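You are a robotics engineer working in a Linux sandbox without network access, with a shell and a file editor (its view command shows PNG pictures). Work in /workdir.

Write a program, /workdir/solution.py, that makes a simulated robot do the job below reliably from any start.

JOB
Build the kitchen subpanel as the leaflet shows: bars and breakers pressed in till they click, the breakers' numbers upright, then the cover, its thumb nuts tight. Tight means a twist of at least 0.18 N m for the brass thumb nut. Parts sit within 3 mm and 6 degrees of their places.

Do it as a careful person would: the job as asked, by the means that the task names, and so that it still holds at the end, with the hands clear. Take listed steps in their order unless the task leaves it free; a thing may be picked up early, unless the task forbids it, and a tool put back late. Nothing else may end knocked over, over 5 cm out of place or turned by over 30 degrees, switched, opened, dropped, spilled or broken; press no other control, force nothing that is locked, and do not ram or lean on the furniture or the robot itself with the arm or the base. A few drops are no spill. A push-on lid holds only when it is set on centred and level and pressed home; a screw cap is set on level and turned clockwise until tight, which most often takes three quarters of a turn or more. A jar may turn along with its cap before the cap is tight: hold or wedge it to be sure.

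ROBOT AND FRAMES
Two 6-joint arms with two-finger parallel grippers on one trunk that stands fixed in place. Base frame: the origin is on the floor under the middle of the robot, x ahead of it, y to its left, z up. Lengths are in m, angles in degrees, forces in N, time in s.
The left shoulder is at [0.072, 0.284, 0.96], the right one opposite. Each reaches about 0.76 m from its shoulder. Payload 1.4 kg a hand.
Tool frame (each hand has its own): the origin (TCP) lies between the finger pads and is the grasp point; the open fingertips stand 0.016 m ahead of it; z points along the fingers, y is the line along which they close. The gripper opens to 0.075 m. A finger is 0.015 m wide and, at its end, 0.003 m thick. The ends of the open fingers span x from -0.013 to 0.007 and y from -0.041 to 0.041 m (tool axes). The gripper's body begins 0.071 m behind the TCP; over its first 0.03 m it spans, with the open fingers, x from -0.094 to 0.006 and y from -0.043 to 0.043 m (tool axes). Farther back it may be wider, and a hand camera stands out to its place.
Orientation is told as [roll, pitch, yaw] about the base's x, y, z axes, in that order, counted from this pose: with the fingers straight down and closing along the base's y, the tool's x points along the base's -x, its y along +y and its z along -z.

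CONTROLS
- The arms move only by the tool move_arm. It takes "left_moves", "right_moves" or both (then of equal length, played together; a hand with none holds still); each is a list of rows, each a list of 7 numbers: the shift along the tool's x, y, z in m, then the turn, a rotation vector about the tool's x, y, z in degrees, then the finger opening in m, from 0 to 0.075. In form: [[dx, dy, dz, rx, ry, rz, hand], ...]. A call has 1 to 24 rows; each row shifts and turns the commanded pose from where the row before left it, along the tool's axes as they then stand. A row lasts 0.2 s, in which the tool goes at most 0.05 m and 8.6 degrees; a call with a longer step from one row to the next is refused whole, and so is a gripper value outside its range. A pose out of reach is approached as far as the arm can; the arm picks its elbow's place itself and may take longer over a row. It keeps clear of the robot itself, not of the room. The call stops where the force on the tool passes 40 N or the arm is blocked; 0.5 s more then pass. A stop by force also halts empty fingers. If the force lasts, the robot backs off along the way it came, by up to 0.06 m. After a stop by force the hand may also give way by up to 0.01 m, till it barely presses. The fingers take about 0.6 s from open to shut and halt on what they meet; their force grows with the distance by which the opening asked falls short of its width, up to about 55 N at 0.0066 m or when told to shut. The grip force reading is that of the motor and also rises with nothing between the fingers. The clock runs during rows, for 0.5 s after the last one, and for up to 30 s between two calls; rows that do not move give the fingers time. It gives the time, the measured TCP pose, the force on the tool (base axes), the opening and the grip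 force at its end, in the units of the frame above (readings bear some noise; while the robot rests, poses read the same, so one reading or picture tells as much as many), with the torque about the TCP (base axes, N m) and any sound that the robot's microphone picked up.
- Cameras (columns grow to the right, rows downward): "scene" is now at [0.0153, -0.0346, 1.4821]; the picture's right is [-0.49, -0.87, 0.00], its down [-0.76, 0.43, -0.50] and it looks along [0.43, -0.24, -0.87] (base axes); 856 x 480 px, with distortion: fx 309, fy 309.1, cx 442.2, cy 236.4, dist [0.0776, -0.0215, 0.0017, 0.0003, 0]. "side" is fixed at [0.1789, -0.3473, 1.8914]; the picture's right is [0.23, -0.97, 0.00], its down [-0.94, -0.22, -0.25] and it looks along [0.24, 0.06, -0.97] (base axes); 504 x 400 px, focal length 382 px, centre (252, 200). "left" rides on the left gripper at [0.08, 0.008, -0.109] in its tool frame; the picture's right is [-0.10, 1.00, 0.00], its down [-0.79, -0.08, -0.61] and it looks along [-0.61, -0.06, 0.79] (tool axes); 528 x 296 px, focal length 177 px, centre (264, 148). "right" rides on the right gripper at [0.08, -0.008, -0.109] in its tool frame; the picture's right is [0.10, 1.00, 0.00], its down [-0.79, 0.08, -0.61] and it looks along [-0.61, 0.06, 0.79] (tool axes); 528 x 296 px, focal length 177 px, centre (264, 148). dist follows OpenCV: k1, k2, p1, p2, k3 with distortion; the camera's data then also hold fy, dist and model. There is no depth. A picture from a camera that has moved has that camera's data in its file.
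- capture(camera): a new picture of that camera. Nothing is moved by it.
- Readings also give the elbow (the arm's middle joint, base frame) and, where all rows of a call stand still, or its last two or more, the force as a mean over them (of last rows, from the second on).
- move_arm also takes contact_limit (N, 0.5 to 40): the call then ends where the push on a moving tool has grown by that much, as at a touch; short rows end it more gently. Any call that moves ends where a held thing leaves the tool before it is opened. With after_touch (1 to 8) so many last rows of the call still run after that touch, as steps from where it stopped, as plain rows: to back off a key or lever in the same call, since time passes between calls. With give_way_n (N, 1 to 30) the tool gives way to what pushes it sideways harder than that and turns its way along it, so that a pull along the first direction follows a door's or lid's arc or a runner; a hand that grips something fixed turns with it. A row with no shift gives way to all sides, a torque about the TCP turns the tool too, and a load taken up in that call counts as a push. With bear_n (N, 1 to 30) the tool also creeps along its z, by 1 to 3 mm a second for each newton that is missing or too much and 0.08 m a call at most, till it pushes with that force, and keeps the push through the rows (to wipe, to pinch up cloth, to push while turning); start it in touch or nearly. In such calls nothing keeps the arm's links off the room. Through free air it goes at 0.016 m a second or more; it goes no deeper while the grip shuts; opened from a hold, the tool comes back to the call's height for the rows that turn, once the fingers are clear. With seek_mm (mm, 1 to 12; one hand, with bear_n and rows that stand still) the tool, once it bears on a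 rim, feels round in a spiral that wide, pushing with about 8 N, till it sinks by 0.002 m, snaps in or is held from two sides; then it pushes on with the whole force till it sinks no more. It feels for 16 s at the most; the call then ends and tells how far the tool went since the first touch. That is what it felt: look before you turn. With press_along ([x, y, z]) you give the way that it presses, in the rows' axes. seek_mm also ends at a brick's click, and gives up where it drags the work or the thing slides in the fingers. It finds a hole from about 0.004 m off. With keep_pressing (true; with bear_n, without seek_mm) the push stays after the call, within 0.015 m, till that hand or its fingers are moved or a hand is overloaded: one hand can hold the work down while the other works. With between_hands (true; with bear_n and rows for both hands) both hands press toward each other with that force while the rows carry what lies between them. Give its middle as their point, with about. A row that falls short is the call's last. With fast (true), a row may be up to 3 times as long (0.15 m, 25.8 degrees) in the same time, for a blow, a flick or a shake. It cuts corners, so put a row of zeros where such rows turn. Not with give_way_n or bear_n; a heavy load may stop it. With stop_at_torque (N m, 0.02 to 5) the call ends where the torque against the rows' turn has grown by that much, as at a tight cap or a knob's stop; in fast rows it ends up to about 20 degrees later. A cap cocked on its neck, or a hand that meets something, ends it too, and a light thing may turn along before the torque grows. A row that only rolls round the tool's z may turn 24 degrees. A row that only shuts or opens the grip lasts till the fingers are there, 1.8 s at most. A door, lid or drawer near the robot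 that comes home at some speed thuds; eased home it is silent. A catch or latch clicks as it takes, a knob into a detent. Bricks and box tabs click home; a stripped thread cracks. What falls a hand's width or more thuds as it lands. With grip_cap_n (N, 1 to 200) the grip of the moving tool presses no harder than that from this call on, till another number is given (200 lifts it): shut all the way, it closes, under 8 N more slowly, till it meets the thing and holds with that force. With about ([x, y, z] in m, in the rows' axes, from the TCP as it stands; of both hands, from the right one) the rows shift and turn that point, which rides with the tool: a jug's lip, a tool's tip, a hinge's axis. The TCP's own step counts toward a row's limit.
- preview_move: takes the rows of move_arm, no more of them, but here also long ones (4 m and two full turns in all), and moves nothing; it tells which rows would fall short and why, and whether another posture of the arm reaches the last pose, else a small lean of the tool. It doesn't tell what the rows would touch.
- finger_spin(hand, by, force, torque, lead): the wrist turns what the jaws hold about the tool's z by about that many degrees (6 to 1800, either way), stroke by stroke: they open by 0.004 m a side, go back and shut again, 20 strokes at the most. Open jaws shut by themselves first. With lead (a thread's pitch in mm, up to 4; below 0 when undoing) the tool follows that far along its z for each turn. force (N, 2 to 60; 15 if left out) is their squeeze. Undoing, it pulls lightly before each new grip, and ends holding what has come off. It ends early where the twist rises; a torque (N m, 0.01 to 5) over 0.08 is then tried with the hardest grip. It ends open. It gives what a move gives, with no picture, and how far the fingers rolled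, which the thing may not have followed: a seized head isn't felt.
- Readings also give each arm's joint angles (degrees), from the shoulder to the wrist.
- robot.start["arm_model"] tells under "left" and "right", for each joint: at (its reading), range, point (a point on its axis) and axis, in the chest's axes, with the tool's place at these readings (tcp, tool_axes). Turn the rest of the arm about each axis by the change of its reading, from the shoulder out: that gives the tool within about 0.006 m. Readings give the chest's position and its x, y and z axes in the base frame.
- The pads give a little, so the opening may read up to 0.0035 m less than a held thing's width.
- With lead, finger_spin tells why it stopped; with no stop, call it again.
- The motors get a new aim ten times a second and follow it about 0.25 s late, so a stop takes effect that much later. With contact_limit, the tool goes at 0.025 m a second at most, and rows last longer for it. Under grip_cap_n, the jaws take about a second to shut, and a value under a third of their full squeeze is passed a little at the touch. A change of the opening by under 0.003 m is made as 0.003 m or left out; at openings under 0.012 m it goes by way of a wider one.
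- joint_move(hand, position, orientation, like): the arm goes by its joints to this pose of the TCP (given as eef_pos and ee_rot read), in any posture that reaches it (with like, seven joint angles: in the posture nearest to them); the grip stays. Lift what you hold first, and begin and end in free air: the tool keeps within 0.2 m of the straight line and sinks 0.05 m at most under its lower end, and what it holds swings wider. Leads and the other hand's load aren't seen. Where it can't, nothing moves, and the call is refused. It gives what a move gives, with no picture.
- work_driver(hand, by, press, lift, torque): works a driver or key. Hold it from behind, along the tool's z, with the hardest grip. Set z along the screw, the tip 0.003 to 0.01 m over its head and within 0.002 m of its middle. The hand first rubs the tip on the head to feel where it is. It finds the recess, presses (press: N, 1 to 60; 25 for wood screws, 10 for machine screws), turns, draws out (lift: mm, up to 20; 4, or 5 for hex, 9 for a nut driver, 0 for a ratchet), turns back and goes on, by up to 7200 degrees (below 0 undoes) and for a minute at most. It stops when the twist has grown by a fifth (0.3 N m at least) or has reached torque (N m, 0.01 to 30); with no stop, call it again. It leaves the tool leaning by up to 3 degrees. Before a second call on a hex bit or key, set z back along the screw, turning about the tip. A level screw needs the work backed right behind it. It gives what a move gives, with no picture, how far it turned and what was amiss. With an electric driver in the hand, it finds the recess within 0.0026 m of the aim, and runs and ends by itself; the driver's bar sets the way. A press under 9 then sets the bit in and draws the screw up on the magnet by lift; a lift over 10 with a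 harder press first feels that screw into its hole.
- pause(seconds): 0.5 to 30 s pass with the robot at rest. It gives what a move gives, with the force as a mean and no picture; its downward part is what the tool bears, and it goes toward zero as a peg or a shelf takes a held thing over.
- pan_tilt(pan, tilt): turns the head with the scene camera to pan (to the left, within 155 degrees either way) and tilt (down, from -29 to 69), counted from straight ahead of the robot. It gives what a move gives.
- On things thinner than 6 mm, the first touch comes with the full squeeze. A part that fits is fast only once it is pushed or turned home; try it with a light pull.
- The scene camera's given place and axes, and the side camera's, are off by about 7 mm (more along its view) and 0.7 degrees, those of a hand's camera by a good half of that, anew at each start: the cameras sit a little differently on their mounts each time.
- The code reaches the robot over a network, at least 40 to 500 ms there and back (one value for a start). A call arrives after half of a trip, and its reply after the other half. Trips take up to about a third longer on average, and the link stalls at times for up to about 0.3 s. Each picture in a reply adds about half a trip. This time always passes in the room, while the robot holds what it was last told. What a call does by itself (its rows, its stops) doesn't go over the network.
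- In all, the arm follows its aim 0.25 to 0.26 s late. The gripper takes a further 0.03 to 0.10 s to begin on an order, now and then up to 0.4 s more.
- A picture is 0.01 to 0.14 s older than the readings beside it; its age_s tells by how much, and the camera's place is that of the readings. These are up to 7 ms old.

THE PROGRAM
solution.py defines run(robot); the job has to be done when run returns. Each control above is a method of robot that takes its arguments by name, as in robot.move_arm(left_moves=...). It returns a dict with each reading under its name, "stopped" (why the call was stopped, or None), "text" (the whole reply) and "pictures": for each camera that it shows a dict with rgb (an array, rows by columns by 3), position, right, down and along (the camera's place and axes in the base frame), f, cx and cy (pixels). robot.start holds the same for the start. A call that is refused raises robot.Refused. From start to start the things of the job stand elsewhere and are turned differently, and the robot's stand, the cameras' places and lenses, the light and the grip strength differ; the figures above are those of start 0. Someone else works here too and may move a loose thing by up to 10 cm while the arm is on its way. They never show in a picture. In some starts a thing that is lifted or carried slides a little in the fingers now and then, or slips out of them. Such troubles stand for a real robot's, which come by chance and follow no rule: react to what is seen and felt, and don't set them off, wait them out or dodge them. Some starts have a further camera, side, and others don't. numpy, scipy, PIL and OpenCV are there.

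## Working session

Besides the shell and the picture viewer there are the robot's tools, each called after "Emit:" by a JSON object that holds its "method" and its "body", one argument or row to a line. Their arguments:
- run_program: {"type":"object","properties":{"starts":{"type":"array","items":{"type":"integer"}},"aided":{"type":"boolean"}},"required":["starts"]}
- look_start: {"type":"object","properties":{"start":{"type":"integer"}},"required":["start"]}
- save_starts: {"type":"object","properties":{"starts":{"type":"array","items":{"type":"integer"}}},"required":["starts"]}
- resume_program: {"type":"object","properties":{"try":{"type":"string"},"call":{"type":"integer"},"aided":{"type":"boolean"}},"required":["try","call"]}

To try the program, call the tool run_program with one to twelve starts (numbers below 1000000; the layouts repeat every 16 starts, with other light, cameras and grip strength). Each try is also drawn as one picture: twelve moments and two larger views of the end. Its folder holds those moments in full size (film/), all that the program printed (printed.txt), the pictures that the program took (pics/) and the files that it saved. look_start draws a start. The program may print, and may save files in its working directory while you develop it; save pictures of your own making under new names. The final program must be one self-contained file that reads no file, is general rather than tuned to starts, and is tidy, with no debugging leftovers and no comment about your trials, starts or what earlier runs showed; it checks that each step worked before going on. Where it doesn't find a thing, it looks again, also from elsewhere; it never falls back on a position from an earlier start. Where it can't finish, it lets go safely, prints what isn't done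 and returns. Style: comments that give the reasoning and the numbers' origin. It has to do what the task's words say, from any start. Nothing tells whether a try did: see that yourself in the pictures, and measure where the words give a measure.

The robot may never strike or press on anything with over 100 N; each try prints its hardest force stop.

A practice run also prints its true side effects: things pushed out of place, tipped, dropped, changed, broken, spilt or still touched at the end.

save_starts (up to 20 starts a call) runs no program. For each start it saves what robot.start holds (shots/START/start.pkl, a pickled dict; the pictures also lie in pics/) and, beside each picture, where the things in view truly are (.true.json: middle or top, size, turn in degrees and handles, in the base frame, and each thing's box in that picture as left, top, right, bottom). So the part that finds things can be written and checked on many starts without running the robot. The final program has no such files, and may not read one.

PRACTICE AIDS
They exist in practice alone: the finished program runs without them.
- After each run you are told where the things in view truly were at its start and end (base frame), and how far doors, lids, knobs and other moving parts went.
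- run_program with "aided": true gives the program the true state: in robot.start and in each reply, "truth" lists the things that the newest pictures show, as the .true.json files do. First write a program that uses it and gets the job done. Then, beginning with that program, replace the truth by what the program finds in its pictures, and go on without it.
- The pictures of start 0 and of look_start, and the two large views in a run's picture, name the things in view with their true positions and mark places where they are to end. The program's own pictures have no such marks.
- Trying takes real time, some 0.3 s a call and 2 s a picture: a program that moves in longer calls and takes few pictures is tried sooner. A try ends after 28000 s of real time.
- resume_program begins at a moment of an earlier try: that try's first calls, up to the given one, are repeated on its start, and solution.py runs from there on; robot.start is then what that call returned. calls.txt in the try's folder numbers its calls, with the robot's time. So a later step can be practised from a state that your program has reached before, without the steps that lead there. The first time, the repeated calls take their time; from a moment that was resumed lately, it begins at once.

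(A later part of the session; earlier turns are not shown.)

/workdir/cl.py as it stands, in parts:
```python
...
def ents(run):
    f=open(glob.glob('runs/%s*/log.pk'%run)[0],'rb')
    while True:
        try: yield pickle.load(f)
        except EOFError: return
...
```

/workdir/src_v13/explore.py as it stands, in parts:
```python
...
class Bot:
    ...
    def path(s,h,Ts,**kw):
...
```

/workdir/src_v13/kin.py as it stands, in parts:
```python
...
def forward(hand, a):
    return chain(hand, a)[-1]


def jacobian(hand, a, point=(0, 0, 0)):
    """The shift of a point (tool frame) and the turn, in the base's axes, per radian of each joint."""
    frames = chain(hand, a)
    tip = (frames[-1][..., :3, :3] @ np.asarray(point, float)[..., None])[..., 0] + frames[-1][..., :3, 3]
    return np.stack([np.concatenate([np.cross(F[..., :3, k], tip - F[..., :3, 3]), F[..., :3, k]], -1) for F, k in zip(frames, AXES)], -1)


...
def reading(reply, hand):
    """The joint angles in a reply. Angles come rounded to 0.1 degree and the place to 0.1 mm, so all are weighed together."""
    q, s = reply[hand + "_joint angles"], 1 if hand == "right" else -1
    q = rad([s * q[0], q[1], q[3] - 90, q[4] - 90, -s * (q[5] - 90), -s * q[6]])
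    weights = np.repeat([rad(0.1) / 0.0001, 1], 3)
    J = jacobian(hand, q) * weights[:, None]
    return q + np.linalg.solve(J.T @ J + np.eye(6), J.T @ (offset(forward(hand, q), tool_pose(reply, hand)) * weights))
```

```bash
cd /workdir && cat cl.py | head -40; cat > spr.py <<'E'
import sys,glob,pickle,os
sys.path[:0]=['src']
from work import *
from cl import ents
rows=[]
for run in sorted(glob.glob('runs/045_*')):
    last={}
    notes=open(run+'/notes.txt').read().split('\n')
    for e in ents(os.path.basename(run)):
        if e.get('call')!='move_arm': continue
        h='left' if 'left_moves' in e['kw'] else 'right';m=np.array(e['kw'][h+'_moves']);r=e['r'];p=last.get(h);last[h]=r
        if p and len(m)==1 and not m[0,:6].any() and p[h+'_gripper_force']>20 and m[0,6]>p[h+'_gripper_width']+.003 and 'grip_cap_n' not in e['kw'] and p[h+'_gripper_width']>.005:
            q0,q1=reading(p,h),reading(r,h)
            rows.append((run[-3:],e['n'],h,p[h+'_gripper_width'],q0,q1,np.array(p[h+'_ft_force']),np.array(p[h+'_torque']),np.array(r[h+'_ft_force']),np.array(r[h+'_torque'])))
pickle.dump(rows,open('data/spr.pk','wb'))
print(len(rows))
for run,n,h,w,q0,q1,F,t,F1,t1 in rows:
    d=(forward(h,q1)-forward(h,q0))[:3,3]*1e3
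    if np.linalg.norm(d)>2.2:
        J=jacobian(h,q0);lag=-np.r_[F,t]@J/STIFFNESS;lag1=-np.r_[F1,t1]@J/STIFFNESS
        print(run,n,'w%.0f'%(w*1e3),fmt(d),'F',fmt(F),'dq',fmt(np.degrees(q1-q0),2),'lag',fmt(np.degrees(lag),2),'after',fmt(np.degrees(lag1),2))
E
python spr.py
```

```text
import sys,glob,pickle
import numpy as np
def ents(run):
    f=open(glob.glob('runs/%s*/log.pk'%run)[0],'rb')
    while True:
        try: yield pickle.load(f)
        except EOFError: return
if __name__=='__main__':
  run,a,b=sys.argv[1],int(sys.argv[2]),int(sys.argv[3])
  for e in ents(run):
    if a<=e['n']<=b:
        if e['call']=='move_arm':
            h='left' if 'left_moves' in e['kw'] else 'right';r=e['r'];M=np.array(e['kw'][h+'_moves'])
            print(e['n'],h[0],len(M),{k:v for k,v in e['kw'].items() if 'moves' not in k} or '',(np.array(r[h+'_eef_pos'])*1e3).round().astype(int).tolist(),np.round(r[h+'_ee_rot']).astype(int).tolist(),'w%.1f/%.0f g%.0f'%(r[h+'_gripper_width']*1e3,M[-1,6]*1e3,r[h+'_gripper_force']),'F',np.round(r[h+'_ft_force']).astype(int).tolist(),r.get('heard') or '',(r['stopped'] or '')[11:70])
        else: print(e['n'],e['call'],e.get('cam',''))
    if e['n']>b: break
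456
112 346 w50 [1.8 -0.1 1.4] F [0.3 -0.3 -1.4] dq [-0.02 0.04 0.01 -0.09 -0.81 0.20] lag [0.07 -0.29 -0.08 0.73 -0.70 -0.12] after [-0.23 -0.05 0.25 1.47 -1.07 0.04]
114 65 w13 [0.2 2.1 -0.6] F [1.1 0.5 -1.0] dq [0.22 -0.05 0.39 -0.82 -0.18 -0.02] lag [0.07 -0.25 0.01 0.88 0.32 0.52] after [1.23 -0.16 0.97 7.23 3.73 1.53]
114 444 w24 [3.5 3.2 0.2] F [8.0 4.8 -0.1] dq [0.05 0.05 0.19 -1.38 0.09 -0.09] lag [-0.05 0.72 1.55 10.02 -0.47 0.77] after [-0.21 0.28 0.88 6.17 -0.51 0.45]
114 718 w24 [1.9 1.0 3.4] F [-4.0 -2.5 -2.4] dq [-0.01 -0.02 -0.65 0.16 0.07 0.06] lag [0.16 -1.31 -1.30 -5.84 0.48 -0.80] after [-0.09 -0.87 -1.00 -5.17 -0.08 -0.57]
114 872 w24 [2.9 -1.1 3.0] F [-3.0 1.2 -2.7] dq [0.03 0.02 -0.56 -0.06 -0.01 -0.04] lag [0.07 -1.28 -1.25 -4.43 0.51 0.07] after [0.07 -0.37 -0.15 0.14 0.24 -0.25]
114 1202 w12 [6.7 -4.5 10.9] F [-2.4 1.2 -4.7] dq [0.05 -0.44 -1.30 -0.26 -0.39 -0.22] lag [0.10 -2.09 -1.52 -4.44 -0.46 -0.85] after [0.49 -0.02 0.29 2.67 0.61 0.66]
115 66 w23 [-0.1 1.6 -3.2] F [-0.1 5.7 1.0] dq [0.10 -0.02 0.49 -0.78 -0.49 -0.34] lag [-1.10 -0.26 -0.82 -2.50 0.71 -1.18] after [0.22 -0.06 0.08 0.49 0.46 0.10]
115 228 w13 [1.9 0.7 2.0] F [-10.2 -1.7 -0.8] dq [0.03 -0.07 -0.19 -0.25 -0.02 -0.04] lag [-0.72 -1.58 -2.19 -10.81 -1.34 -1.99] after [0.12 -0.15 -0.10 -0.33 0.38 0.11]
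115 531 w45 [3.8 -2.7 3.1] F [-1.1 0.7 0.0] dq [0.03 0.08 -0.06 -1.34 0.01 0.00] lag [0.07 -0.24 -0.45 -1.68 0.18 -0.14] after [0.20 0.13 -0.02 -0.27 0.67 -0.30]
115 552 w40 [1.3 2.2 2.4] F [-1.1 -0.4 -2.4] dq [0.07 0.01 -0.02 -0.03 1.11 -0.07] lag [0.04 -0.61 -0.47 -0.43 2.34 -0.06] after [-0.00 -0.14 -0.29 -0.83 0.86 -0.31]
115 586 w50 [2.1 0.5 1.3] F [-8.4 -4.2 -1.7] dq [-0.05 0.00 -0.19 -0.28 0.01 0.02] lag [0.17 -1.59 -2.33 -11.22 0.38 -0.66] after [-0.07 -0.96 -1.01 -4.21 -0.21 -0.01]
115 753 w24 [2.2 0.9 0.6] F [-6.8 -3.2 -2.3] dq [-0.02 -0.16 0.25 -0.73 0.11 0.09] lag [0.25 -1.60 -1.86 -9.47 0.49 -0.41] after [0.09 0.56 0.63 3.03 0.20 0.31]
115 841 w24 [0.2 -0.1 2.8] F [-0.3 -0.1 -1.4] dq [-0.02 0.07 -0.78 0.80 -0.00 0.01] lag [-0.02 -0.54 -0.35 -0.61 0.16 -0.24] after [0.22 -0.68 -0.57 -1.86 0.77 -0.29]
115 997 w24 [2.4 4.5 2.9] F [-5.9 -5.7 -1.2] dq [0.23 -0.02 -0.33 -0.67 0.00 -0.25] lag [0.72 -1.28 -1.78 -9.88 1.58 -1.57] after [0.07 -0.15 -0.29 -1.95 0.35 -0.47]
115 1409 w12 [-5.4 -0.7 3.0] F [4.0 0.6 -0.5] dq [-0.04 0.01 0.20 1.19 -0.61 0.01] lag [-0.40 0.63 1.04 5.31 -1.81 -0.08] after [-0.01 0.29 0.38 1.50 -0.24 0.01]
115 1509 w12 [3.0 2.3 1.5] F [2.5 -0.2 1.7] dq [0.01 -0.00 -0.04 -0.95 0.58 0.42] lag [0.38 0.60 0.62 1.24 1.39 0.89] after [0.24 -0.01 -0.19 -1.34 0.72 0.17]
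115 1567 w24 [-0.2 -0.8 2.5] F [8.9 -2.9 0.3] dq [-0.10 0.48 -1.61 1.28 0.07 -0.09] lag [-0.48 0.96 1.45 9.41 -1.23 0.38] after [0.21 0.23 0.50 3.74 0.42 -0.03]
116 57 w23 [-0.2 -0.7 2.1] F [-6.4 0.0 1.9] dq [-0.06 0.00 -0.42 0.72 -0.26 -0.05] lag [0.95 0.09 -0.71 -3.03 2.52 1.44] after [0.55 -0.28 -0.58 -2.00 0.75 0.77]
116 81 w14 [2.3 1.2 1.9] F [-7.7 -2.3 -0.4] dq [0.01 0.07 -0.29 -0.41 0.17 0.02] lag [-0.36 -1.10 -1.65 -8.27 -0.96 -1.64] after [0.41 0.34 0.28 0.85 0.71 0.53]
116 309 w45 [1.7 -1.4 2.5] F [-0.6 0.6 3.8] dq [-0.03 -0.04 -0.02 -0.71 0.03 -0.02] lag [-0.05 0.82 0.34 1.77 -0.01 -0.04] after [-0.01 0.44 0.16 0.89 0.29 -0.18]
116 336 w40 [3.7 -2.4 2.6] F [-0.2 2.3 -1.9] dq [0.19 0.04 0.05 -1.33 -0.04 0.02] lag [-0.37 -0.70 -0.89 -2.85 -0.68 0.32] after [-0.16 -0.10 -0.24 -1.02 -0.57 0.24]
116 475 w24 [3.4 -0.4 0.9] F [2.1 -1.2 -0.3] dq [0.13 -0.03 0.08 -0.88 -0.01 -0.01] lag [0.08 0.14 0.44 2.70 0.49 -0.35] after [-0.10 0.43 0.40 1.37 -0.29 0.05]
116 555 w24 [2.2 0.4 3.6] F [-4.2 -2.7 -2.2] dq [-0.08 -0.06 -0.60 0.17 0.07 0.04] lag [0.18 -1.24 -1.36 -6.14 0.45 -0.70] after [0.06 -0.34 -0.82 -5.42 0.23 -0.67]
116 690 w24 [1.0 -4.6 2.1] F [-4.0 2.0 -1.7] dq [-0.15 0.04 -0.46 -0.25 -0.71 -0.16] lag [0.05 -1.08 -1.19 -5.48 0.03 0.52] after [-0.20 -0.46 -0.51 -2.24 0.08 0.01]
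116 793 w24 [0.5 6.6 -1.9] F [-7.9 -5.0 -1.9] dq [0.18 0.10 0.39 -1.20 1.46 -0.00] lag [0.68 -1.52 -2.17 -11.23 2.34 -1.09] after [0.49 0.11 0.60 4.28 1.15 -0.08]
116 905 w39 [-0.8 1.9 1.4] F [-0.2 1.9 -1.1] dq [0.18 0.05 0.00 -0.59 -0.20 -0.07] lag [-0.39 -0.32 0.04 0.05 -1.02 0.23] after [0.16 -0.28 -0.59 -2.23 0.63 -0.83]
116 1088 w12 [5.1 0.3 4.4] F [2.5 -2.1 -6.6] dq [-0.03 -0.06 -0.22 -0.94 1.22 0.03] lag [0.33 -1.35 -0.14 0.34 3.60 -0.69] after [-0.01 -0.56 -0.10 -0.18 1.30 -0.21]
116 1126 w12 [3.2 2.5 1.8] F [3.0 0.7 -0.4] dq [0.01 -0.03 0.03 -1.07 0.42 0.04] lag [0.42 0.24 0.67 3.76 1.65 1.25] after [0.26 -0.05 0.60 3.80 0.97 0.93]
119 689 w13 [-2.2 -0.1 -2.2] F [6.5 -3.7 0.7] dq [-0.13 -0.00 0.53 -0.26 -0.04 0.10] lag [-0.06 1.12 1.74 8.72 -0.29 1.38] after [0.14 0.23 0.35 1.85 0.38 0.23]
119 736 w40 [2.6 1.5 0.6] F [-0.1 0.8 -0.2] dq [-0.05 -0.02 -0.00 -0.69 0.04 -0.02] lag [-0.19 0.01 0.09 0.50 -0.77 0.17] after [-0.03 0.05 0.33 1.49 -0.17 0.02]
120 187 w14 [4.1 -1.1 4.7] F [-11.4 -4.7 1.4] dq [-0.20 -0.17 -0.18 -0.71 0.12 -0.16] lag [0.06 -0.87 -1.57 -9.65 -2.12 -2.10] after [0.71 1.12 1.03 4.50 1.24 0.80]
120 661 w49 [0.6 -1.2 4.7] F [0.5 3.5 -4.5] dq [0.13 0.07 -0.05 0.50 -1.78 -0.11] lag [-0.70 -0.69 0.36 2.50 -4.76 -0.67] after [0.24 -0.47 -0.37 -0.66 -1.48 0.20]
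120 748 w49 [1.5 0.5 4.9] F [0.2 -1.9 -0.2] dq [0.08 0.04 -0.27 0.24 -1.58 -0.13] lag [0.46 -0.25 -0.39 -0.99 -0.30 0.40] after [0.26 0.02 -0.27 -0.98 0.27 0.46]
120 845 w49 [1.1 -0.6 3.3] F [-0.9 0.7 -2.3] dq [0.06 0.04 -0.04 0.06 -1.28 -0.03] lag [-0.30 -0.56 -0.19 0.28 -2.59 0.17] after [-0.03 -0.11 0.03 0.40 -1.19 0.07]
120 915 w49 [1.2 -0.7 3.4] F [-0.5 -3.5 0.9] dq [-0.03 -0.02 0.01 -0.09 -1.17 -0.09] lag [0.70 -0.20 -0.70 -2.14 0.27 0.79] after [-0.02 -0.11 -0.00 0.06 -0.89 -0.19]
120 975 w49 [1.4 -0.8 4.1] F [-0.2 0.4 -1.3] dq [0.04 0.07 -0.03 -0.03 -1.61 0.01] lag [-0.12 -0.33 -0.10 0.02 -1.66 -0.12] after [0.51 -0.02 -0.44 -1.60 0.76 0.40]
120 1040 w49 [-0.4 -2.3 2.7] F [-0.1 0.7 -1.7] dq [0.01 -0.09 0.11 0.86 -0.86 0.23] lag [-0.18 -0.36 -0.03 0.46 -2.02 -0.03] after [-0.42 0.03 -0.04 -0.27 -1.23 -0.42]
120 1111 w49 [-0.5 -2.1 4.5] F [-0.7 -2.4 -0.7] dq [0.10 -0.12 -0.13 1.54 -1.23 0.42] lag [0.42 -0.56 -0.72 -2.05 -0.89 0.20] after [-0.39 -0.01 -0.19 -0.81 -1.56 -0.71]
120 1188 w49 [1.8 -0.1 4.9] F [-0.8 0.5 -1.5] dq [-0.04 0.00 -0.42 0.71 -1.33 -0.07] lag [-0.23 -0.39 -0.15 0.05 -1.97 0.01] after [0.08 -0.25 -0.13 -0.04 -1.26 0.06]
120 1268 w49 [1.2 -0.8 3.5] F [0.7 1.2 -2.3] dq [-0.01 0.03 -0.02 0.03 -1.30 -0.02] lag [-0.16 -0.38 0.13 1.16 -2.40 -0.20] after [0.13 -0.40 -0.13 0.28 -1.83 0.17]
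120 1360 w49 [1.6 -0.7 3.2] F [0.9 2.0 -2.0] dq [-0.02 0.11 -0.14 0.04 -1.29 0.02] lag [-0.28 -0.24 0.31 1.42 -2.35 -0.47] after [0.12 -0.28 -0.24 -0.34 -1.00 0.30]
120 1451 w49 [1.5 -0.4 3.0] F [-0.9 1.0 -3.3] dq [-0.02 -0.01 0.06 -0.37 -1.11 0.10] lag [-0.36 -0.77 -0.23 0.40 -3.37 0.21] after [-0.43 -0.25 0.17 0.98 -2.13 -0.27]
120 1541 w49 [1.0 -0.8 3.2] F [0.1 1.1 -3.0] dq [0.03 0.09 -0.06 0.09 -1.30 -0.03] lag [-0.20 -0.65 -0.09 0.57 -3.03 -0.12] after [0.20 -0.28 -0.16 -0.28 -1.09 -0.01]
120 1642 w50 [1.9 -1.6 3.4] F [1.5 1.8 -3.2] dq [-0.12 0.02 0.01 -0.10 -1.30 0.02] lag [-0.19 -0.60 0.15 1.30 -3.09 -0.87] after [-0.43 0.04 0.30 1.03 -1.33 -0.35]
120 1728 w50 [2.1 -0.5 4.4] F [-0.7 -4.2 0.6] dq [-0.05 0.01 -0.25 0.19 -1.40 -0.07] lag [0.79 -0.38 -0.93 -2.88 -0.08 0.69] after [0.23 -0.29 -0.14 -0.07 -1.05 -0.14]
120 1791 w49 [1.9 0.5 4.1] F [-0.4 -1.4 -1.0] dq [-0.01 0.01 -0.32 0.16 -1.20 -0.09] lag [0.23 -0.45 -0.45 -0.98 -1.14 0.20] after [0.39 -0.12 -0.07 -0.10 -0.27 -0.14]
120 1865 w50 [1.2 -1.0 3.3] F [1.1 -0.3 -2.6] dq [-0.01 0.05 -0.02 -0.02 -1.29 -0.02] lag [0.23 -0.62 -0.19 0.21 -2.11 -0.02] after [0.06 -0.13 -0.12 -0.34 -0.79 -0.07]
120 1949 w49 [-1.8 -4.0 3.5] F [-0.9 -0.2 -1.0] dq [0.05 -0.18 -0.06 2.23 -0.81 0.12] lag [-0.09 -0.35 -0.27 -0.44 -1.67 0.24] after [-0.25 -0.12 -0.59 -1.96 -1.12 -0.04]
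120 2030 w49 [1.9 -0.6 6.2] F [-0.5 -1.5 -0.9] dq [-0.01 -0.23 0.02 0.04 -1.71 0.17] lag [0.26 -0.48 -0.51 -1.36 -1.56 0.11] after [0.26 -0.08 -0.19 -0.72 -0.03 -0.16]
120 2114 w49 [2.3 -0.6 2.9] F [-1.1 -3.0 -1.2] dq [0.05 0.00 -0.02 -0.29 -1.25 -0.01] lag [0.57 -0.73 -0.95 -2.91 -0.46 1.06] after [0.04 -0.40 -0.50 -1.71 -0.92 0.20]
120 2209 w49 [1.5 -0.0 3.8] F [-0.3 -1.7 -1.7] dq [0.03 -0.00 -0.04 -0.10 -1.31 0.24] lag [0.33 -0.67 -0.57 -1.04 -1.87 0.25] after [0.29 -0.06 -0.17 -0.63 -0.10 -0.02]
120 2294 w49 [2.3 -1.8 3.4] F [2.3 3.2 -3.4] dq [-0.08 0.05 -0.14 0.22 -1.32 -0.10] lag [-0.35 -0.41 0.53 4.04 -3.13 -0.51] after [0.17 -0.36 -0.47 -1.53 -0.75 0.50]
121 70 w40 [-0.2 2.7 3.7] F [0.3 0.0 -1.7] dq [-0.03 -0.02 0.01 0.91 1.04 -0.06] lag [-0.00 -0.20 0.03 1.22 0.94 0.07] after [-0.09 -0.22 -0.30 -0.45 1.22 -0.53]
121 341 w50 [3.6 2.4 3.6] F [-1.0 0.1 -1.9] dq [-0.04 0.04 -0.01 -1.43 0.36 -0.05] lag [-0.21 -0.80 -0.68 -2.25 0.06 0.07] after [-0.17 -0.14 -0.23 -1.05 -0.06 0.32]
121 379 w50 [4.1 1.6 3.4] F [2.5 0.1 -2.7] dq [-0.03 0.00 0.02 -1.41 -0.01 -0.02] lag [0.42 -0.75 -0.09 -0.09 1.59 -0.30] after [0.09 -0.31 -0.38 -1.53 0.41 0.59]
121 396 w50 [-0.1 -1.8 2.3] F [0.9 0.7 -1.9] dq [0.05 0.08 -0.08 0.61 -0.81 -0.08] lag [-0.06 -0.13 0.25 1.97 -1.43 0.10] after [0.05 -0.07 -0.01 0.37 -0.60 0.01]
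121 416 w50 [3.0 1.5 3.2] F [0.1 -0.4 0.1] dq [-0.00 -0.06 0.03 -1.10 0.02 -0.05] lag [0.17 -0.08 -0.10 -0.73 0.67 0.15] after [-0.04 -0.41 -0.48 -1.86 -0.02 0.49]
121 456 w50 [2.6 1.4 2.4] F [0.5 -0.3 -2.0] dq [0.03 -0.02 0.00 -0.90 -0.03 0.01] lag [0.16 -0.74 -0.43 -1.44 0.94 -0.24] after [0.02 0.09 -0.16 -0.95 -0.08 0.55]
121 474 w50 [0.6 -1.5 1.8] F [0.9 1.4 -1.8] dq [0.06 0.03 0.04 0.18 -0.86 0.00] lag [-0.21 -0.11 0.31 1.95 -1.44 -0.17] after [0.10 -0.13 -0.09 0.39 -0.92 0.09]
121 508 w50 [-0.2 1.7 2.4] F [0.3 0.2 -1.6] dq [-0.08 0.06 -0.03 0.63 0.79 0.02] lag [-0.05 -0.22 -0.01 0.92 0.63 -0.10] after [0.02 0.16 0.06 -0.23 -0.10 -0.15]
121 529 w50 [7.0 4.2 7.2] F [0.5 0.1 -2.3] dq [-0.01 0.04 -0.70 -1.31 0.33 -0.01] lag [0.01 -0.84 -0.47 -1.56 0.46 -0.24] after [0.08 -0.78 -0.83 -2.90 0.38 0.26]
121 565 w50 [5.0 3.1 5.2] F [-0.8 -0.6 -1.7] dq [0.04 -0.01 0.02 -1.96 0.12 -0.00] lag [0.03 -0.73 -0.65 -2.11 0.24 0.13] after [-0.17 -0.01 -0.03 -0.26 -0.17 0.34]
121 600 w50 [2.9 1.9 2.8] F [-2.1 -1.2 -2.4] dq [0.05 0.01 -0.00 -1.11 0.00 -0.03] lag [-0.02 -1.11 -1.13 -3.62 0.33 0.03] after [0.10 -0.42 -0.66 -2.37 0.28 0.23]
121 643 w50 [3.8 3.3 3.9] F [-3.1 -2.0 -0.9] dq [0.16 0.01 -0.09 -1.41 -0.05 -0.11] lag [0.06 -0.75 -1.13 -3.96 0.13 0.22] after [-0.15 -0.53 -0.46 -1.58 -0.28 0.41]
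121 680 w50 [3.7 2.6 3.6] F [0.3 -0.7 -1.4] dq [-0.05 0.06 -0.04 -1.44 0.40 -0.06] lag [0.24 -0.54 -0.36 -1.21 0.80 -0.27] after [0.07 -0.26 -0.56 -2.21 0.12 0.11]
121 699 w50 [-1.4 2.0 1.8] F [-0.8 0.6 -1.2] dq [0.09 0.00 -0.01 0.80 0.24 -0.09] lag [-0.08 -0.30 -0.32 -0.34 1.17 0.02] after [-0.19 -0.02 -0.31 -1.30 0.12 -0.45]
121 719 w50 [3.8 1.7 3.7] F [-2.7 -1.2 -0.1] dq [-0.01 -0.02 -0.27 -0.78 0.00 -0.05] lag [-0.15 -0.41 -0.80 -2.96 -0.62 0.35] after [-0.23 -0.15 -0.33 -1.35 -0.46 0.31]
121 736 w50 [1.2 -1.7 1.6] F [-0.6 2.2 -1.3] dq [-0.10 -0.01 0.02 0.00 -0.79 0.02] lag [-0.33 -0.16 0.07 0.83 -2.36 0.24] after [-0.08 -0.07 0.04 0.67 -1.23 0.32]
121 755 w50 [2.3 1.0 2.1] F [-2.6 -0.9 -0.7] dq [-0.01 -0.01 0.02 -0.82 0.00 -0.00] lag [-0.23 -0.56 -0.85 -2.90 -0.77 0.29] after [-0.11 -0.40 -0.67 -2.60 -0.31 0.58]
121 793 w50 [2.6 -0.2 1.9] F [-2.7 -1.4 -0.9] dq [-0.14 -0.04 -0.01 -0.59 0.02 0.09] lag [-0.14 -0.71 -1.01 -3.64 -0.67 0.21] after [-0.17 -0.53 -0.72 -2.79 -0.32 0.75]
121 811 w50 [-0.0 -2.0 2.6] F [-0.3 0.5 0.2] dq [0.04 -0.02 0.03 0.49 -0.91 -0.06] lag [-0.10 -0.01 -0.03 -0.33 -0.71 -0.29] after [0.10 0.04 -0.02 -0.30 0.05 -0.27]
121 827 w50 [2.6 1.6 2.4] F [1.8 -0.5 -1.4] dq [0.01 0.03 -0.07 -0.88 0.06 -0.08] lag [0.50 -0.44 -0.06 -0.41 1.69 -0.17] after [0.32 -0.02 -0.07 -0.33 0.84 -0.05]
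121 845 w50 [0.0 -2.2 2.7] F [-0.3 -0.8 -0.9] dq [0.01 -0.03 0.04 0.51 -0.93 -0.00] lag [0.12 -0.19 -0.20 -0.04 -0.68 -0.06] after [0.20 -0.13 -0.43 -1.59 -0.35 0.12]
121 862 w50 [2.9 1.6 2.9] F [0.6 1.0 -1.7] dq [-0.05 -0.01 0.05 -1.17 0.24 0.00] lag [-0.16 -0.52 -0.17 -0.43 0.12 0.26] after [-0.42 -0.42 -0.42 -1.56 -0.59 0.57]
121 906 w50 [3.8 1.9 3.8] F [0.6 -0.3 -2.6] dq [0.01 -0.00 -0.49 -0.39 0.01 0.02] lag [0.17 -0.95 -0.56 -1.78 0.84 -0.14] after [-0.12 -0.65 -0.58 -2.09 0.09 0.17]
121 923 w50 [-0.7 -2.0 1.5] F [-0.1 -0.1 0.1] dq [-0.18 -0.03 0.00 0.51 -0.31 0.09] lag [0.01 -0.05 -0.08 -0.49 -0.44 -0.35] after [-0.12 0.09 -0.08 -0.71 -0.91 0.24]
121 982 w50 [1.9 1.8 1.8] F [0.5 0.3 -3.0] dq [0.09 0.03 -0.06 -0.70 -0.02 -0.02] lag [0.01 -1.00 -0.54 -1.43 0.93 -0.29] after [0.01 -0.51 -0.63 -2.27 0.17 0.38]
121 1016 w50 [2.7 3.1 3.1] F [-1.6 0.1 -1.7] dq [0.13 0.04 -0.03 -1.24 0.17 0.01] lag [-0.30 -0.80 -0.78 -2.64 -0.25 0.34] after [-0.03 -0.40 -0.45 -1.63 -0.02 0.30]
121 1053 w50 [2.5 1.6 2.5] F [-3.2 -1.7 -0.1] dq [0.05 -0.02 0.03 -0.98 -0.06 -0.11] lag [-0.03 -0.46 -0.94 -3.34 -0.07 0.44] after [-0.06 0.00 -0.37 -1.62 -0.33 0.55]
121 1070 w50 [0.7 -2.3 2.1] F [-1.6 -0.8 -0.4] dq [-0.10 -0.01 0.05 0.21 -0.90 0.04] lag [0.15 -0.27 -0.50 -1.36 -1.32 0.36] after [0.07 -0.12 -0.25 -0.60 -0.76 0.31]
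121 1090 w50 [5.2 2.9 5.1] F [1.1 0.3 -2.0] dq [-0.04 0.01 -0.12 -1.71 0.26 -0.07] lag [0.11 -0.66 -0.25 -0.85 0.82 -0.08] after [0.04 -0.46 -0.59 -1.91 0.02 -0.18]
121 1129 w50 [3.4 2.1 3.1] F [1.7 0.1 -3.3] dq [0.03 0.01 0.01 -1.27 0.03 -0.05] lag [0.33 -1.10 -0.45 -1.37 1.98 -0.14] after [0.13 -0.02 -0.15 -0.78 0.36 0.21]
121 1146 w50 [1.0 -1.7 2.7] F [-1.3 -0.9 -1.2] dq [0.02 0.03 -0.13 0.49 -0.98 -0.00] lag [0.14 -0.37 -0.48 -0.88 -1.28 0.11] after [0.13 -0.11 -0.42 -1.44 -0.52 0.55]
121 1163 w50 [4.1 1.3 3.6] F [1.1 -0.8 -0.1] dq [-0.13 0.02 -0.04 -1.30 0.25 0.06] lag [0.41 -0.05 0.06 -0.08 0.94 -0.28] after [-0.22 0.27 0.39 1.11 -0.22 0.14]
121 1182 w50 [-0.3 1.3 1.9] F [-1.0 2.0 -0.5] dq [0.02 -0.01 -0.09 0.60 0.40 0.03] lag [-0.34 -0.32 -0.56 -1.52 0.36 -0.18] after [0.07 0.05 0.27 1.17 0.53 0.25]
121 1201 w50 [3.1 1.9 2.9] F [-3.6 -1.3 -0.7] dq [0.05 0.00 0.01 -1.19 -0.02 0.01] lag [-0.28 -0.69 -1.13 -3.90 -0.94 0.49] after [0.04 -0.31 -0.62 -2.38 -0.15 0.62]
121 1218 w50 [-0.0 -1.6 2.0] F [-1.4 -0.2 -2.0] dq [-0.03 -0.01 -0.03 0.48 -0.58 0.03] lag [0.04 -0.46 -0.44 -0.25 -1.85 0.40] after [0.02 -0.32 -0.29 0.13 -1.71 0.47]
121 1254 w50 [-1.7 1.1 2.1] F [-1.6 1.7 -0.9] dq [-0.05 -0.03 -0.12 1.03 0.08 0.00] lag [-0.24 -0.36 -0.61 -1.23 0.77 -0.38] after [-0.19 -0.27 -0.33 -0.53 0.94 -0.19]
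121 1274 w50 [4.5 2.6 3.7] F [-0.3 -0.4 -2.3] dq [0.06 0.05 0.02 -1.72 -0.04 -0.01] lag [0.09 -0.96 -0.72 -2.51 0.82 0.21] after [-0.24 -0.24 -0.37 -1.41 -0.45 0.46]
121 1307 w50 [2.8 1.6 2.5] F [-3.1 -1.8 -1.8] dq [0.03 0.03 -0.17 -0.70 -0.00 0.00] lag [-0.04 -1.01 -1.28 -4.17 -0.07 0.10] after [0.24 -0.30 -0.30 -1.07 0.75 0.12]
121 1345 w50 [3.3 1.0 2.9] F [2.6 0.5 -1.7] dq [-0.08 -0.01 -0.10 -0.85 0.09 0.07] lag [0.31 -0.39 0.18 0.67 1.24 -0.37] after [-0.06 -0.67 -0.43 -1.51 0.44 0.24]
121 1380 w50 [1.5 2.1 2.4] F [-0.6 0.2 -0.6] dq [0.07 -0.02 0.05 -0.89 0.22 0.01] lag [-0.15 -0.31 -0.29 -1.11 0.06 0.06] after [-0.03 -0.39 -0.41 -1.55 0.12 0.23]
121 1419 w50 [3.0 1.5 2.7] F [-0.3 -0.7 0.5] dq [0.01 -0.00 -0.06 -0.93 0.00 -0.01] lag [0.16 0.03 -0.11 -0.75 0.24 0.25] after [-0.11 -0.43 -0.35 -1.39 0.24 0.52]
121 1435 w50 [1.9 -1.3 2.5] F [-2.5 -0.8 0.0] dq [-0.08 0.08 -0.35 0.52 -0.83 0.07] lag [0.11 -0.36 -0.75 -2.56 -1.41 0.15] after [0.17 -0.08 -0.25 -0.59 -0.33 0.44]
121 1452 w50 [2.0 1.2 1.5] F [-1.4 -1.5 -1.6] dq [0.03 0.05 -0.02 -0.74 -0.02 0.04] lag [0.18 -0.79 -0.85 -2.80 0.54 -0.06] after [-0.20 -0.44 -0.63 -2.33 -0.32 0.30]
121 1469 w50 [-1.1 1.9 1.6] F [-1.3 0.4 -0.9] dq [0.07 -0.00 0.05 0.59 0.33 -0.02] lag [-0.01 -0.27 -0.37 -0.57 1.02 -0.16] after [-0.01 0.28 0.06 -0.81 -0.39 -0.11]
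121 1489 w50 [2.8 0.4 2.5] F [2.0 0.7 -2.5] dq [-0.14 -0.00 -0.21 -0.44 0.18 0.02] lag [0.14 -0.77 -0.16 -0.62 0.92 0.03] after [-0.32 -0.33 -0.50 -1.89 -0.83 0.52]
121 1507 w50 [0.3 -1.7 2.2] F [0.7 2.0 -3.1] dq [0.08 0.07 -0.01 0.39 -0.93 -0.05] lag [-0.31 -0.28 0.31 2.71 -2.76 -0.10] after [0.01 -0.12 -0.27 -0.73 -0.70 0.18]
121 1524 w50 [4.0 2.9 4.0] F [1.3 -0.7 -0.7] dq [0.01 0.07 -0.03 -1.63 0.31 0.07] lag [0.46 -0.24 -0.03 -0.35 1.71 -0.45] after [-0.20 0.01 0.06 0.09 -0.19 0.30]
121 1545 w50 [-0.8 1.7 2.0] F [0.5 -0.4 -3.0] dq [0.00 -0.00 0.01 0.62 0.48 0.08] lag [0.07 -0.34 0.09 2.20 1.23 -0.06] after [0.15 0.13 0.01 -0.45 0.47 0.10]
121 1563 w50 [4.1 2.2 3.6] F [-2.9 -2.0 -1.3] dq [-0.00 0.08 -0.50 -0.56 0.10 0.01] lag [0.07 -0.87 -1.18 -4.12 0.35 0.04] after [-0.01 -0.54 -0.87 -3.40 -0.01 0.48]
121 1598 w50 [4.1 1.8 3.6] F [-0.4 -0.3 -0.4] dq [-0.01 -0.01 0.05 -1.51 -0.03 -0.01] lag [0.02 -0.23 -0.24 -0.91 0.14 0.04] after [-0.02 -0.24 -0.24 -0.97 0.05 0.37]
121 1636 w50 [5.6 2.0 4.7] F [0.5 -0.2 -0.5] dq [-0.08 0.02 0.01 -1.92 0.06 -0.08] lag [0.14 -0.24 -0.12 -0.72 0.38 0.19] after [-0.18 -0.44 -0.30 -1.22 0.07 0.21]
121 1655 w50 [0.2 -1.7 2.9] F [-0.8 0.0 -1.0] dq [0.02 0.02 -0.17 0.80 -0.77 0.02] lag [0.01 -0.22 -0.21 -0.03 -1.30 0.20] after [0.14 0.01 -0.28 -1.13 -0.36 0.32]
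121 1690 w50 [0.0 -1.7 2.7] F [-0.1 -0.1 -2.2] dq [0.04 0.03 -0.10 0.72 -0.77 0.07] lag [0.02 -0.34 -0.11 0.92 -1.50 -0.06] after [0.01 -0.01 -0.14 -0.49 -0.68 0.39]
121 1707 w50 [4.4 2.2 3.9] F [-1.1 -0.9 -0.5] dq [-0.02 0.04 -0.00 -1.61 0.10 0.09] lag [0.04 -0.36 -0.48 -1.71 -0.09 0.10] after [0.12 -0.17 -0.26 -1.07 0.19 0.23]
121 1728 w50 [-0.6 0.9 2.3] F [0.5 -1.1 -3.0] dq [-0.15 0.05 -0.14 0.82 0.50 0.03] lag [0.17 -0.34 0.15 2.19 1.78 -0.01] after [-0.05 0.00 -0.12 -0.30 0.45 -0.32]
121 1748 w50 [2.3 1.0 1.9] F [-0.7 -0.2 -2.1] dq [-0.01 0.00 0.02 -0.82 0.03 0.06] lag [-0.08 -0.83 -0.66 -2.05 0.21 -0.08] after [0.01 -0.77 -0.79 -2.82 0.22 0.38]
121 1766 w50 [-0.7 -1.8 1.9] F [-0.2 -0.4 -2.3] dq [-0.06 -0.00 -0.01 0.58 -0.49 -0.03] lag [0.06 -0.40 -0.21 0.56 -1.31 -0.06] after [0.07 -0.32 -0.29 0.08 -1.77 0.31]
121 1788 w50 [6.1 3.1 5.5] F [-4.4 -2.1 0.1] dq [0.01 0.02 -0.10 -1.99 0.03 0.04] lag [-0.16 -0.55 -1.23 -4.52 -0.67 0.62] after [-0.39 -0.16 -0.83 -3.00 -1.45 0.76]
121 1807 w50 [-0.1 1.4 1.8] F [1.0 -0.7 -1.5] dq [0.09 -0.03 -0.10 0.55 0.35 0.06] lag [0.12 -0.14 0.22 1.37 0.50 0.54] after [0.05 -0.04 0.14 0.94 0.63 0.15]
121 1862 w50 [2.5 2.0 2.6] F [-2.3 -2.1 0.1] dq [0.09 -0.00 -0.04 -0.92 -0.03 -0.01] lag [0.22 -0.33 -0.76 -2.75 0.18 0.26] after [0.08 0.03 -0.08 -0.53 0.20 0.14]
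121 1882 w50 [0.5 1.0 2.0] F [-2.1 1.2 0.1] dq [0.06 -0.04 -0.18 0.52 0.42 0.01] lag [-0.20 -0.28 -0.66 -2.22 1.16 -0.46] after [-0.18 -0.11 -0.41 -1.27 0.37 -0.40]
121 1904 w50 [2.9 2.3 3.1] F [-1.2 -0.9 -1.8] dq [0.09 -0.05 0.04 -1.17 -0.02 -0.01] lag [0.05 -0.81 -0.78 -2.51 0.43 -0.06] after [0.05 -0.47 -0.62 -2.36 0.07 0.34]
121 1922 w50 [1.4 -1.6 2.1] F [-0.5 0.2 -1.5] dq [0.01 -0.02 0.02 0.05 -1.00 0.01] lag [-0.08 -0.29 -0.19 0.13 -1.34 -0.34] after [0.11 -0.08 -0.20 -0.58 -0.66 0.35]
121 1938 w50 [4.6 2.7 4.8] F [0.9 -0.1 -1.3] dq [-0.07 0.02 -0.23 -1.33 0.41 0.01] lag [0.17 -0.44 -0.17 -0.66 0.70 -0.16] after [-0.11 -0.56 -0.49 -1.60 0.05 0.36]
121 1972 w50 [3.3 1.0 3.1] F [1.0 0.2 -1.8] dq [-0.09 -0.01 -0.26 -0.54 0.09 -0.00] lag [0.12 -0.59 -0.22 -0.73 0.81 -0.12] after [-0.10 -0.64 -0.66 -2.41 0.11 0.17]
121 1992 w50 [-0.6 1.0 2.3] F [-1.3 2.1 -1.0] dq [-0.06 -0.04 -0.12 0.79 0.37 0.02] lag [-0.32 -0.39 -0.62 -1.30 0.40 -0.27] after [-0.09 -0.00 -0.11 -0.35 0.31 -0.08]
121 2012 w50 [3.0 1.4 2.9] F [1.5 0.7 -2.1] dq [-0.00 -0.06 0.04 -1.05 0.01 0.01] lag [0.08 -0.67 -0.17 -0.64 0.89 0.09] after [0.15 -0.01 -0.00 -0.22 0.45 -0.02]
121 2032 w50 [1.1 -2.0 2.7] F [0.3 0.8 -1.6] dq [0.00 -0.02 -0.01 0.31 -1.09 -0.01] lag [-0.13 -0.17 0.10 1.18 -1.43 -0.24] after [-0.19 0.16 0.36 1.28 -0.75 -0.04]
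122 284 w45 [2.5 0.8 1.5] F [0.0 0.0 -2.1] dq [-0.03 0.02 0.01 -0.79 0.12 0.01] lag [-0.01 -0.50 -0.32 -1.07 0.75 -0.28] after [0.05 -0.13 -0.19 -0.89 0.48 0.22]
122 306 w40 [1.7 -1.9 1.5] F [-1.4 3.0 -0.6] dq [0.05 0.01 -0.25 -0.26 -0.00 -0.02] lag [-0.33 -0.58 -0.97 -3.57 -0.66 0.48] after [-0.13 -0.24 -0.22 -0.78 0.12 0.27]
122 362 w49 [2.0 0.8 0.6] F [3.0 1.8 0.1] dq [-0.03 0.06 -0.15 -0.38 0.05 0.01] lag [-0.19 0.42 0.74 4.20 -0.45 0.18] after [0.12 -0.22 -0.51 -3.37 0.37 -0.49]
122 419 w39 [1.4 1.6 2.3] F [-1.3 -1.2 -0.1] dq [-0.06 -0.04 0.05 -0.78 0.05 -0.01] lag [-0.08 -0.21 -0.45 -1.30 0.11 0.11] after [-0.21 -0.13 0.13 0.18 -0.79 0.11]
122 821 w24 [3.0 2.9 5.1] F [5.7 3.6 -1.6] dq [0.05 0.55 -2.07 0.67 0.12 0.04] lag [-0.08 -0.05 0.69 7.08 -0.35 0.87] after [0.23 -0.22 -0.14 -0.48 0.59 -0.19]
122 991 w24 [2.3 0.8 0.0] F [-3.4 -0.6 -1.0] dq [0.07 -0.00 0.06 -0.64 -0.09 -0.02] lag [0.02 -0.71 -0.93 -4.22 -0.13 -0.03] after [0.36 -0.07 -0.07 -0.31 0.74 -0.05]
122 1168 w12 [9.9 -3.1 2.6] F [0.1 0.6 -1.8] dq [-0.01 0.06 -0.49 -1.60 -0.27 -0.05] lag [-0.10 -0.55 -0.42 -1.67 -0.79 0.62] after [0.15 -0.50 -0.42 -1.09 0.45 0.01]
122 1196 w12 [1.5 1.7 0.7] F [1.9 -2.2 -3.5] dq [0.05 0.06 -0.08 0.01 0.69 -0.14] lag [0.18 -0.43 0.41 2.83 1.33 -0.97] after [0.10 -0.38 -0.37 -1.10 1.13 0.02]
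122 1226 w12 [4.7 2.5 4.0] F [1.1 0.6 -3.7] dq [0.04 -0.64 0.49 -1.57 0.32 -0.02] lag [-0.04 -1.27 -0.57 0.03 0.91 0.51] after [0.36 0.22 0.69 3.92 0.95 0.79]
123 56 w49 [3.0 -2.1 1.1] F [-4.0 2.0 0.2] dq [-0.00 -0.04 0.04 -0.93 0.02 -0.01] lag [0.25 -0.44 -1.20 -4.87 0.79 -0.39] after [-0.08 0.04 0.15 0.52 -0.22 0.16]
123 397 w24 [2.8 0.2 0.9] F [-4.5 1.1 5.1] dq [0.04 -0.06 0.07 -0.77 0.01 0.02] lag [-0.14 0.40 -0.77 -3.26 -0.09 -0.03] after [-0.16 0.49 0.20 0.25 -0.43 0.04]
123 528 w13 [-1.4 -1.0 -1.6] F [4.3 -2.7 3.7] dq [-0.22 -0.02 0.42 -0.36 0.10 0.06] lag [0.05 1.88 1.75 6.09 -0.19 0.76] after [0.27 0.66 0.55 1.54 0.51 0.15]
123 646 w50 [-0.7 -1.1 -2.3] F [2.6 5.2 1.0] dq [-0.01 -0.14 0.81 -0.64 -0.01 -0.04] lag [-0.40 1.10 1.54 7.55 -1.02 0.86] after [0.08 0.48 0.53 1.95 0.30 0.13]
123 788 w24 [2.2 -0.5 2.1] F [-5.0 1.3 -1.8] dq [0.04 -0.02 -0.39 -0.09 -0.01 0.01] lag [0.18 -1.19 -1.34 -6.38 0.48 0.23] after [-0.13 -0.01 0.05 0.42 -0.30 0.16]
123 862 w24 [2.5 1.8 4.9] F [0.3 0.6 -2.0] dq [-0.06 0.41 -1.81 0.79 0.29 0.01] lag [-0.16 -0.76 -0.37 -0.02 -0.42 -0.04] after [-0.25 -0.29 -0.23 -0.99 -0.36 -0.25]
123 1035 w24 [-0.6 -4.5 1.2] F [-6.3 3.0 -1.5] dq [-0.19 0.00 -0.28 0.00 -0.82 0.21] lag [-0.07 -1.24 -1.54 -8.48 -0.20 0.83] after [0.39 -0.27 -0.16 -0.24 0.93 -0.11]
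123 1389 w12 [3.2 -2.3 1.6] F [-3.4 1.6 -2.4] dq [-0.03 -0.02 -0.17 -0.75 -0.08 0.01] lag [0.19 -1.43 -1.37 -5.94 -0.42 -1.20] after [-0.17 -1.13 -0.78 -1.75 -1.52 -0.20]
123 1615 w24 [-1.0 -0.6 -2.3] F [-6.3 -2.5 1.2] dq [-0.04 -0.25 1.01 -0.73 0.05 0.02] lag [0.27 -0.09 -0.85 -6.17 -0.06 0.40] after [-0.14 0.86 0.86 3.70 -0.27 0.30]
124 369 w13 [1.9 -0.9 4.6] F [-11.8 4.7 -0.8] dq [-0.01 -0.06 -0.74 0.28 0.02 -0.07] lag [0.62 -1.78 -2.32 -13.50 1.27 2.61] after [0.05 -1.06 -1.18 -6.21 -0.02 1.04]
124 645 w45 [1.9 0.7 2.5] F [-1.8 3.5 -1.6] dq [0.07 -0.01 -0.05 -0.05 0.94 0.00] lag [-0.42 -0.76 -1.13 -2.89 1.43 -1.13] after [-0.23 -0.35 -0.38 -0.80 1.07 -0.32]
124 661 w50 [1.5 1.9 3.9] F [1.0 -1.1 -2.0] dq [-0.02 -0.02 -0.22 -0.51 1.02 0.21] lag [0.38 -0.45 -0.11 -0.31 2.14 0.33] after [0.20 -0.11 0.12 0.28 1.38 0.35]
124 704 w50 [3.9 -2.4 5.6] F [-4.5 3.5 -3.1] dq [-0.01 -0.03 -0.96 -0.05 0.00 0.02] lag [-0.34 -1.76 -1.70 -7.34 -0.72 0.78] after [-0.29 -0.32 -0.56 -3.61 -0.75 0.55]
124 1431 w12 [3.8 -1.1 4.2] F [11.0 -5.0 -4.2] dq [0.12 -0.41 0.00 -0.66 -0.07 -0.11] lag [-0.69 -0.49 1.31 12.59 -2.53 2.37] after [0.07 0.09 0.89 7.03 -0.28 1.18]
125 160 w24 [1.6 2.4 3.0] F [-1.5 -3.5 -1.9] dq [-0.00 0.03 0.04 -1.20 -0.02 0.35] lag [0.25 -1.04 -1.34 -4.39 0.76 -0.40] after [0.07 -0.59 -0.75 -2.62 0.39 -0.16]
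125 409 w40 [1.6 -0.9 3.3] F [0.9 3.9 -2.8] dq [-0.00 0.02 0.01 0.10 -1.30 -0.16] lag [-0.62 -0.37 0.48 3.39 -2.56 -0.90] after [0.05 -0.43 -0.20 0.22 -1.67 0.11]
125 449 w50 [3.3 -1.4 1.2] F [-3.8 2.0 -1.1] dq [0.04 0.02 -0.16 -0.66 -0.18 -0.02] lag [-0.20 -0.82 -1.13 -5.28 -0.42 0.48] after [-0.09 0.23 0.28 1.16 -0.18 -0.02]
125 691 w44 [-0.6 0.0 -2.2] F [-8.4 -1.8 -0.2] dq [-0.02 0.04 0.44 -0.46 0.09 0.01] lag [0.33 -1.29 -1.90 -10.08 0.83 0.72] after [0.25 -0.00 0.07 0.56 0.75 -0.33]
125 1017 w40 [2.7 1.9 2.4] F [-0.4 -2.3 -0.3] dq [-0.11 0.05 0.03 -1.25 0.04 0.29] lag [0.40 -0.28 -0.60 -1.76 1.16 -0.49] after [-0.09 0.01 0.17 0.36 -0.36 -0.16]
125 1311 w12 [2.9 -1.1 0.6] F [0.4 -1.1 -3.0] dq [0.00 -0.06 0.02 -0.65 0.00 -0.40] lag [0.29 -1.12 -0.57 -0.51 0.08 -0.12] after [-0.01 -0.46 0.30 4.10 -0.23 0.42]
```

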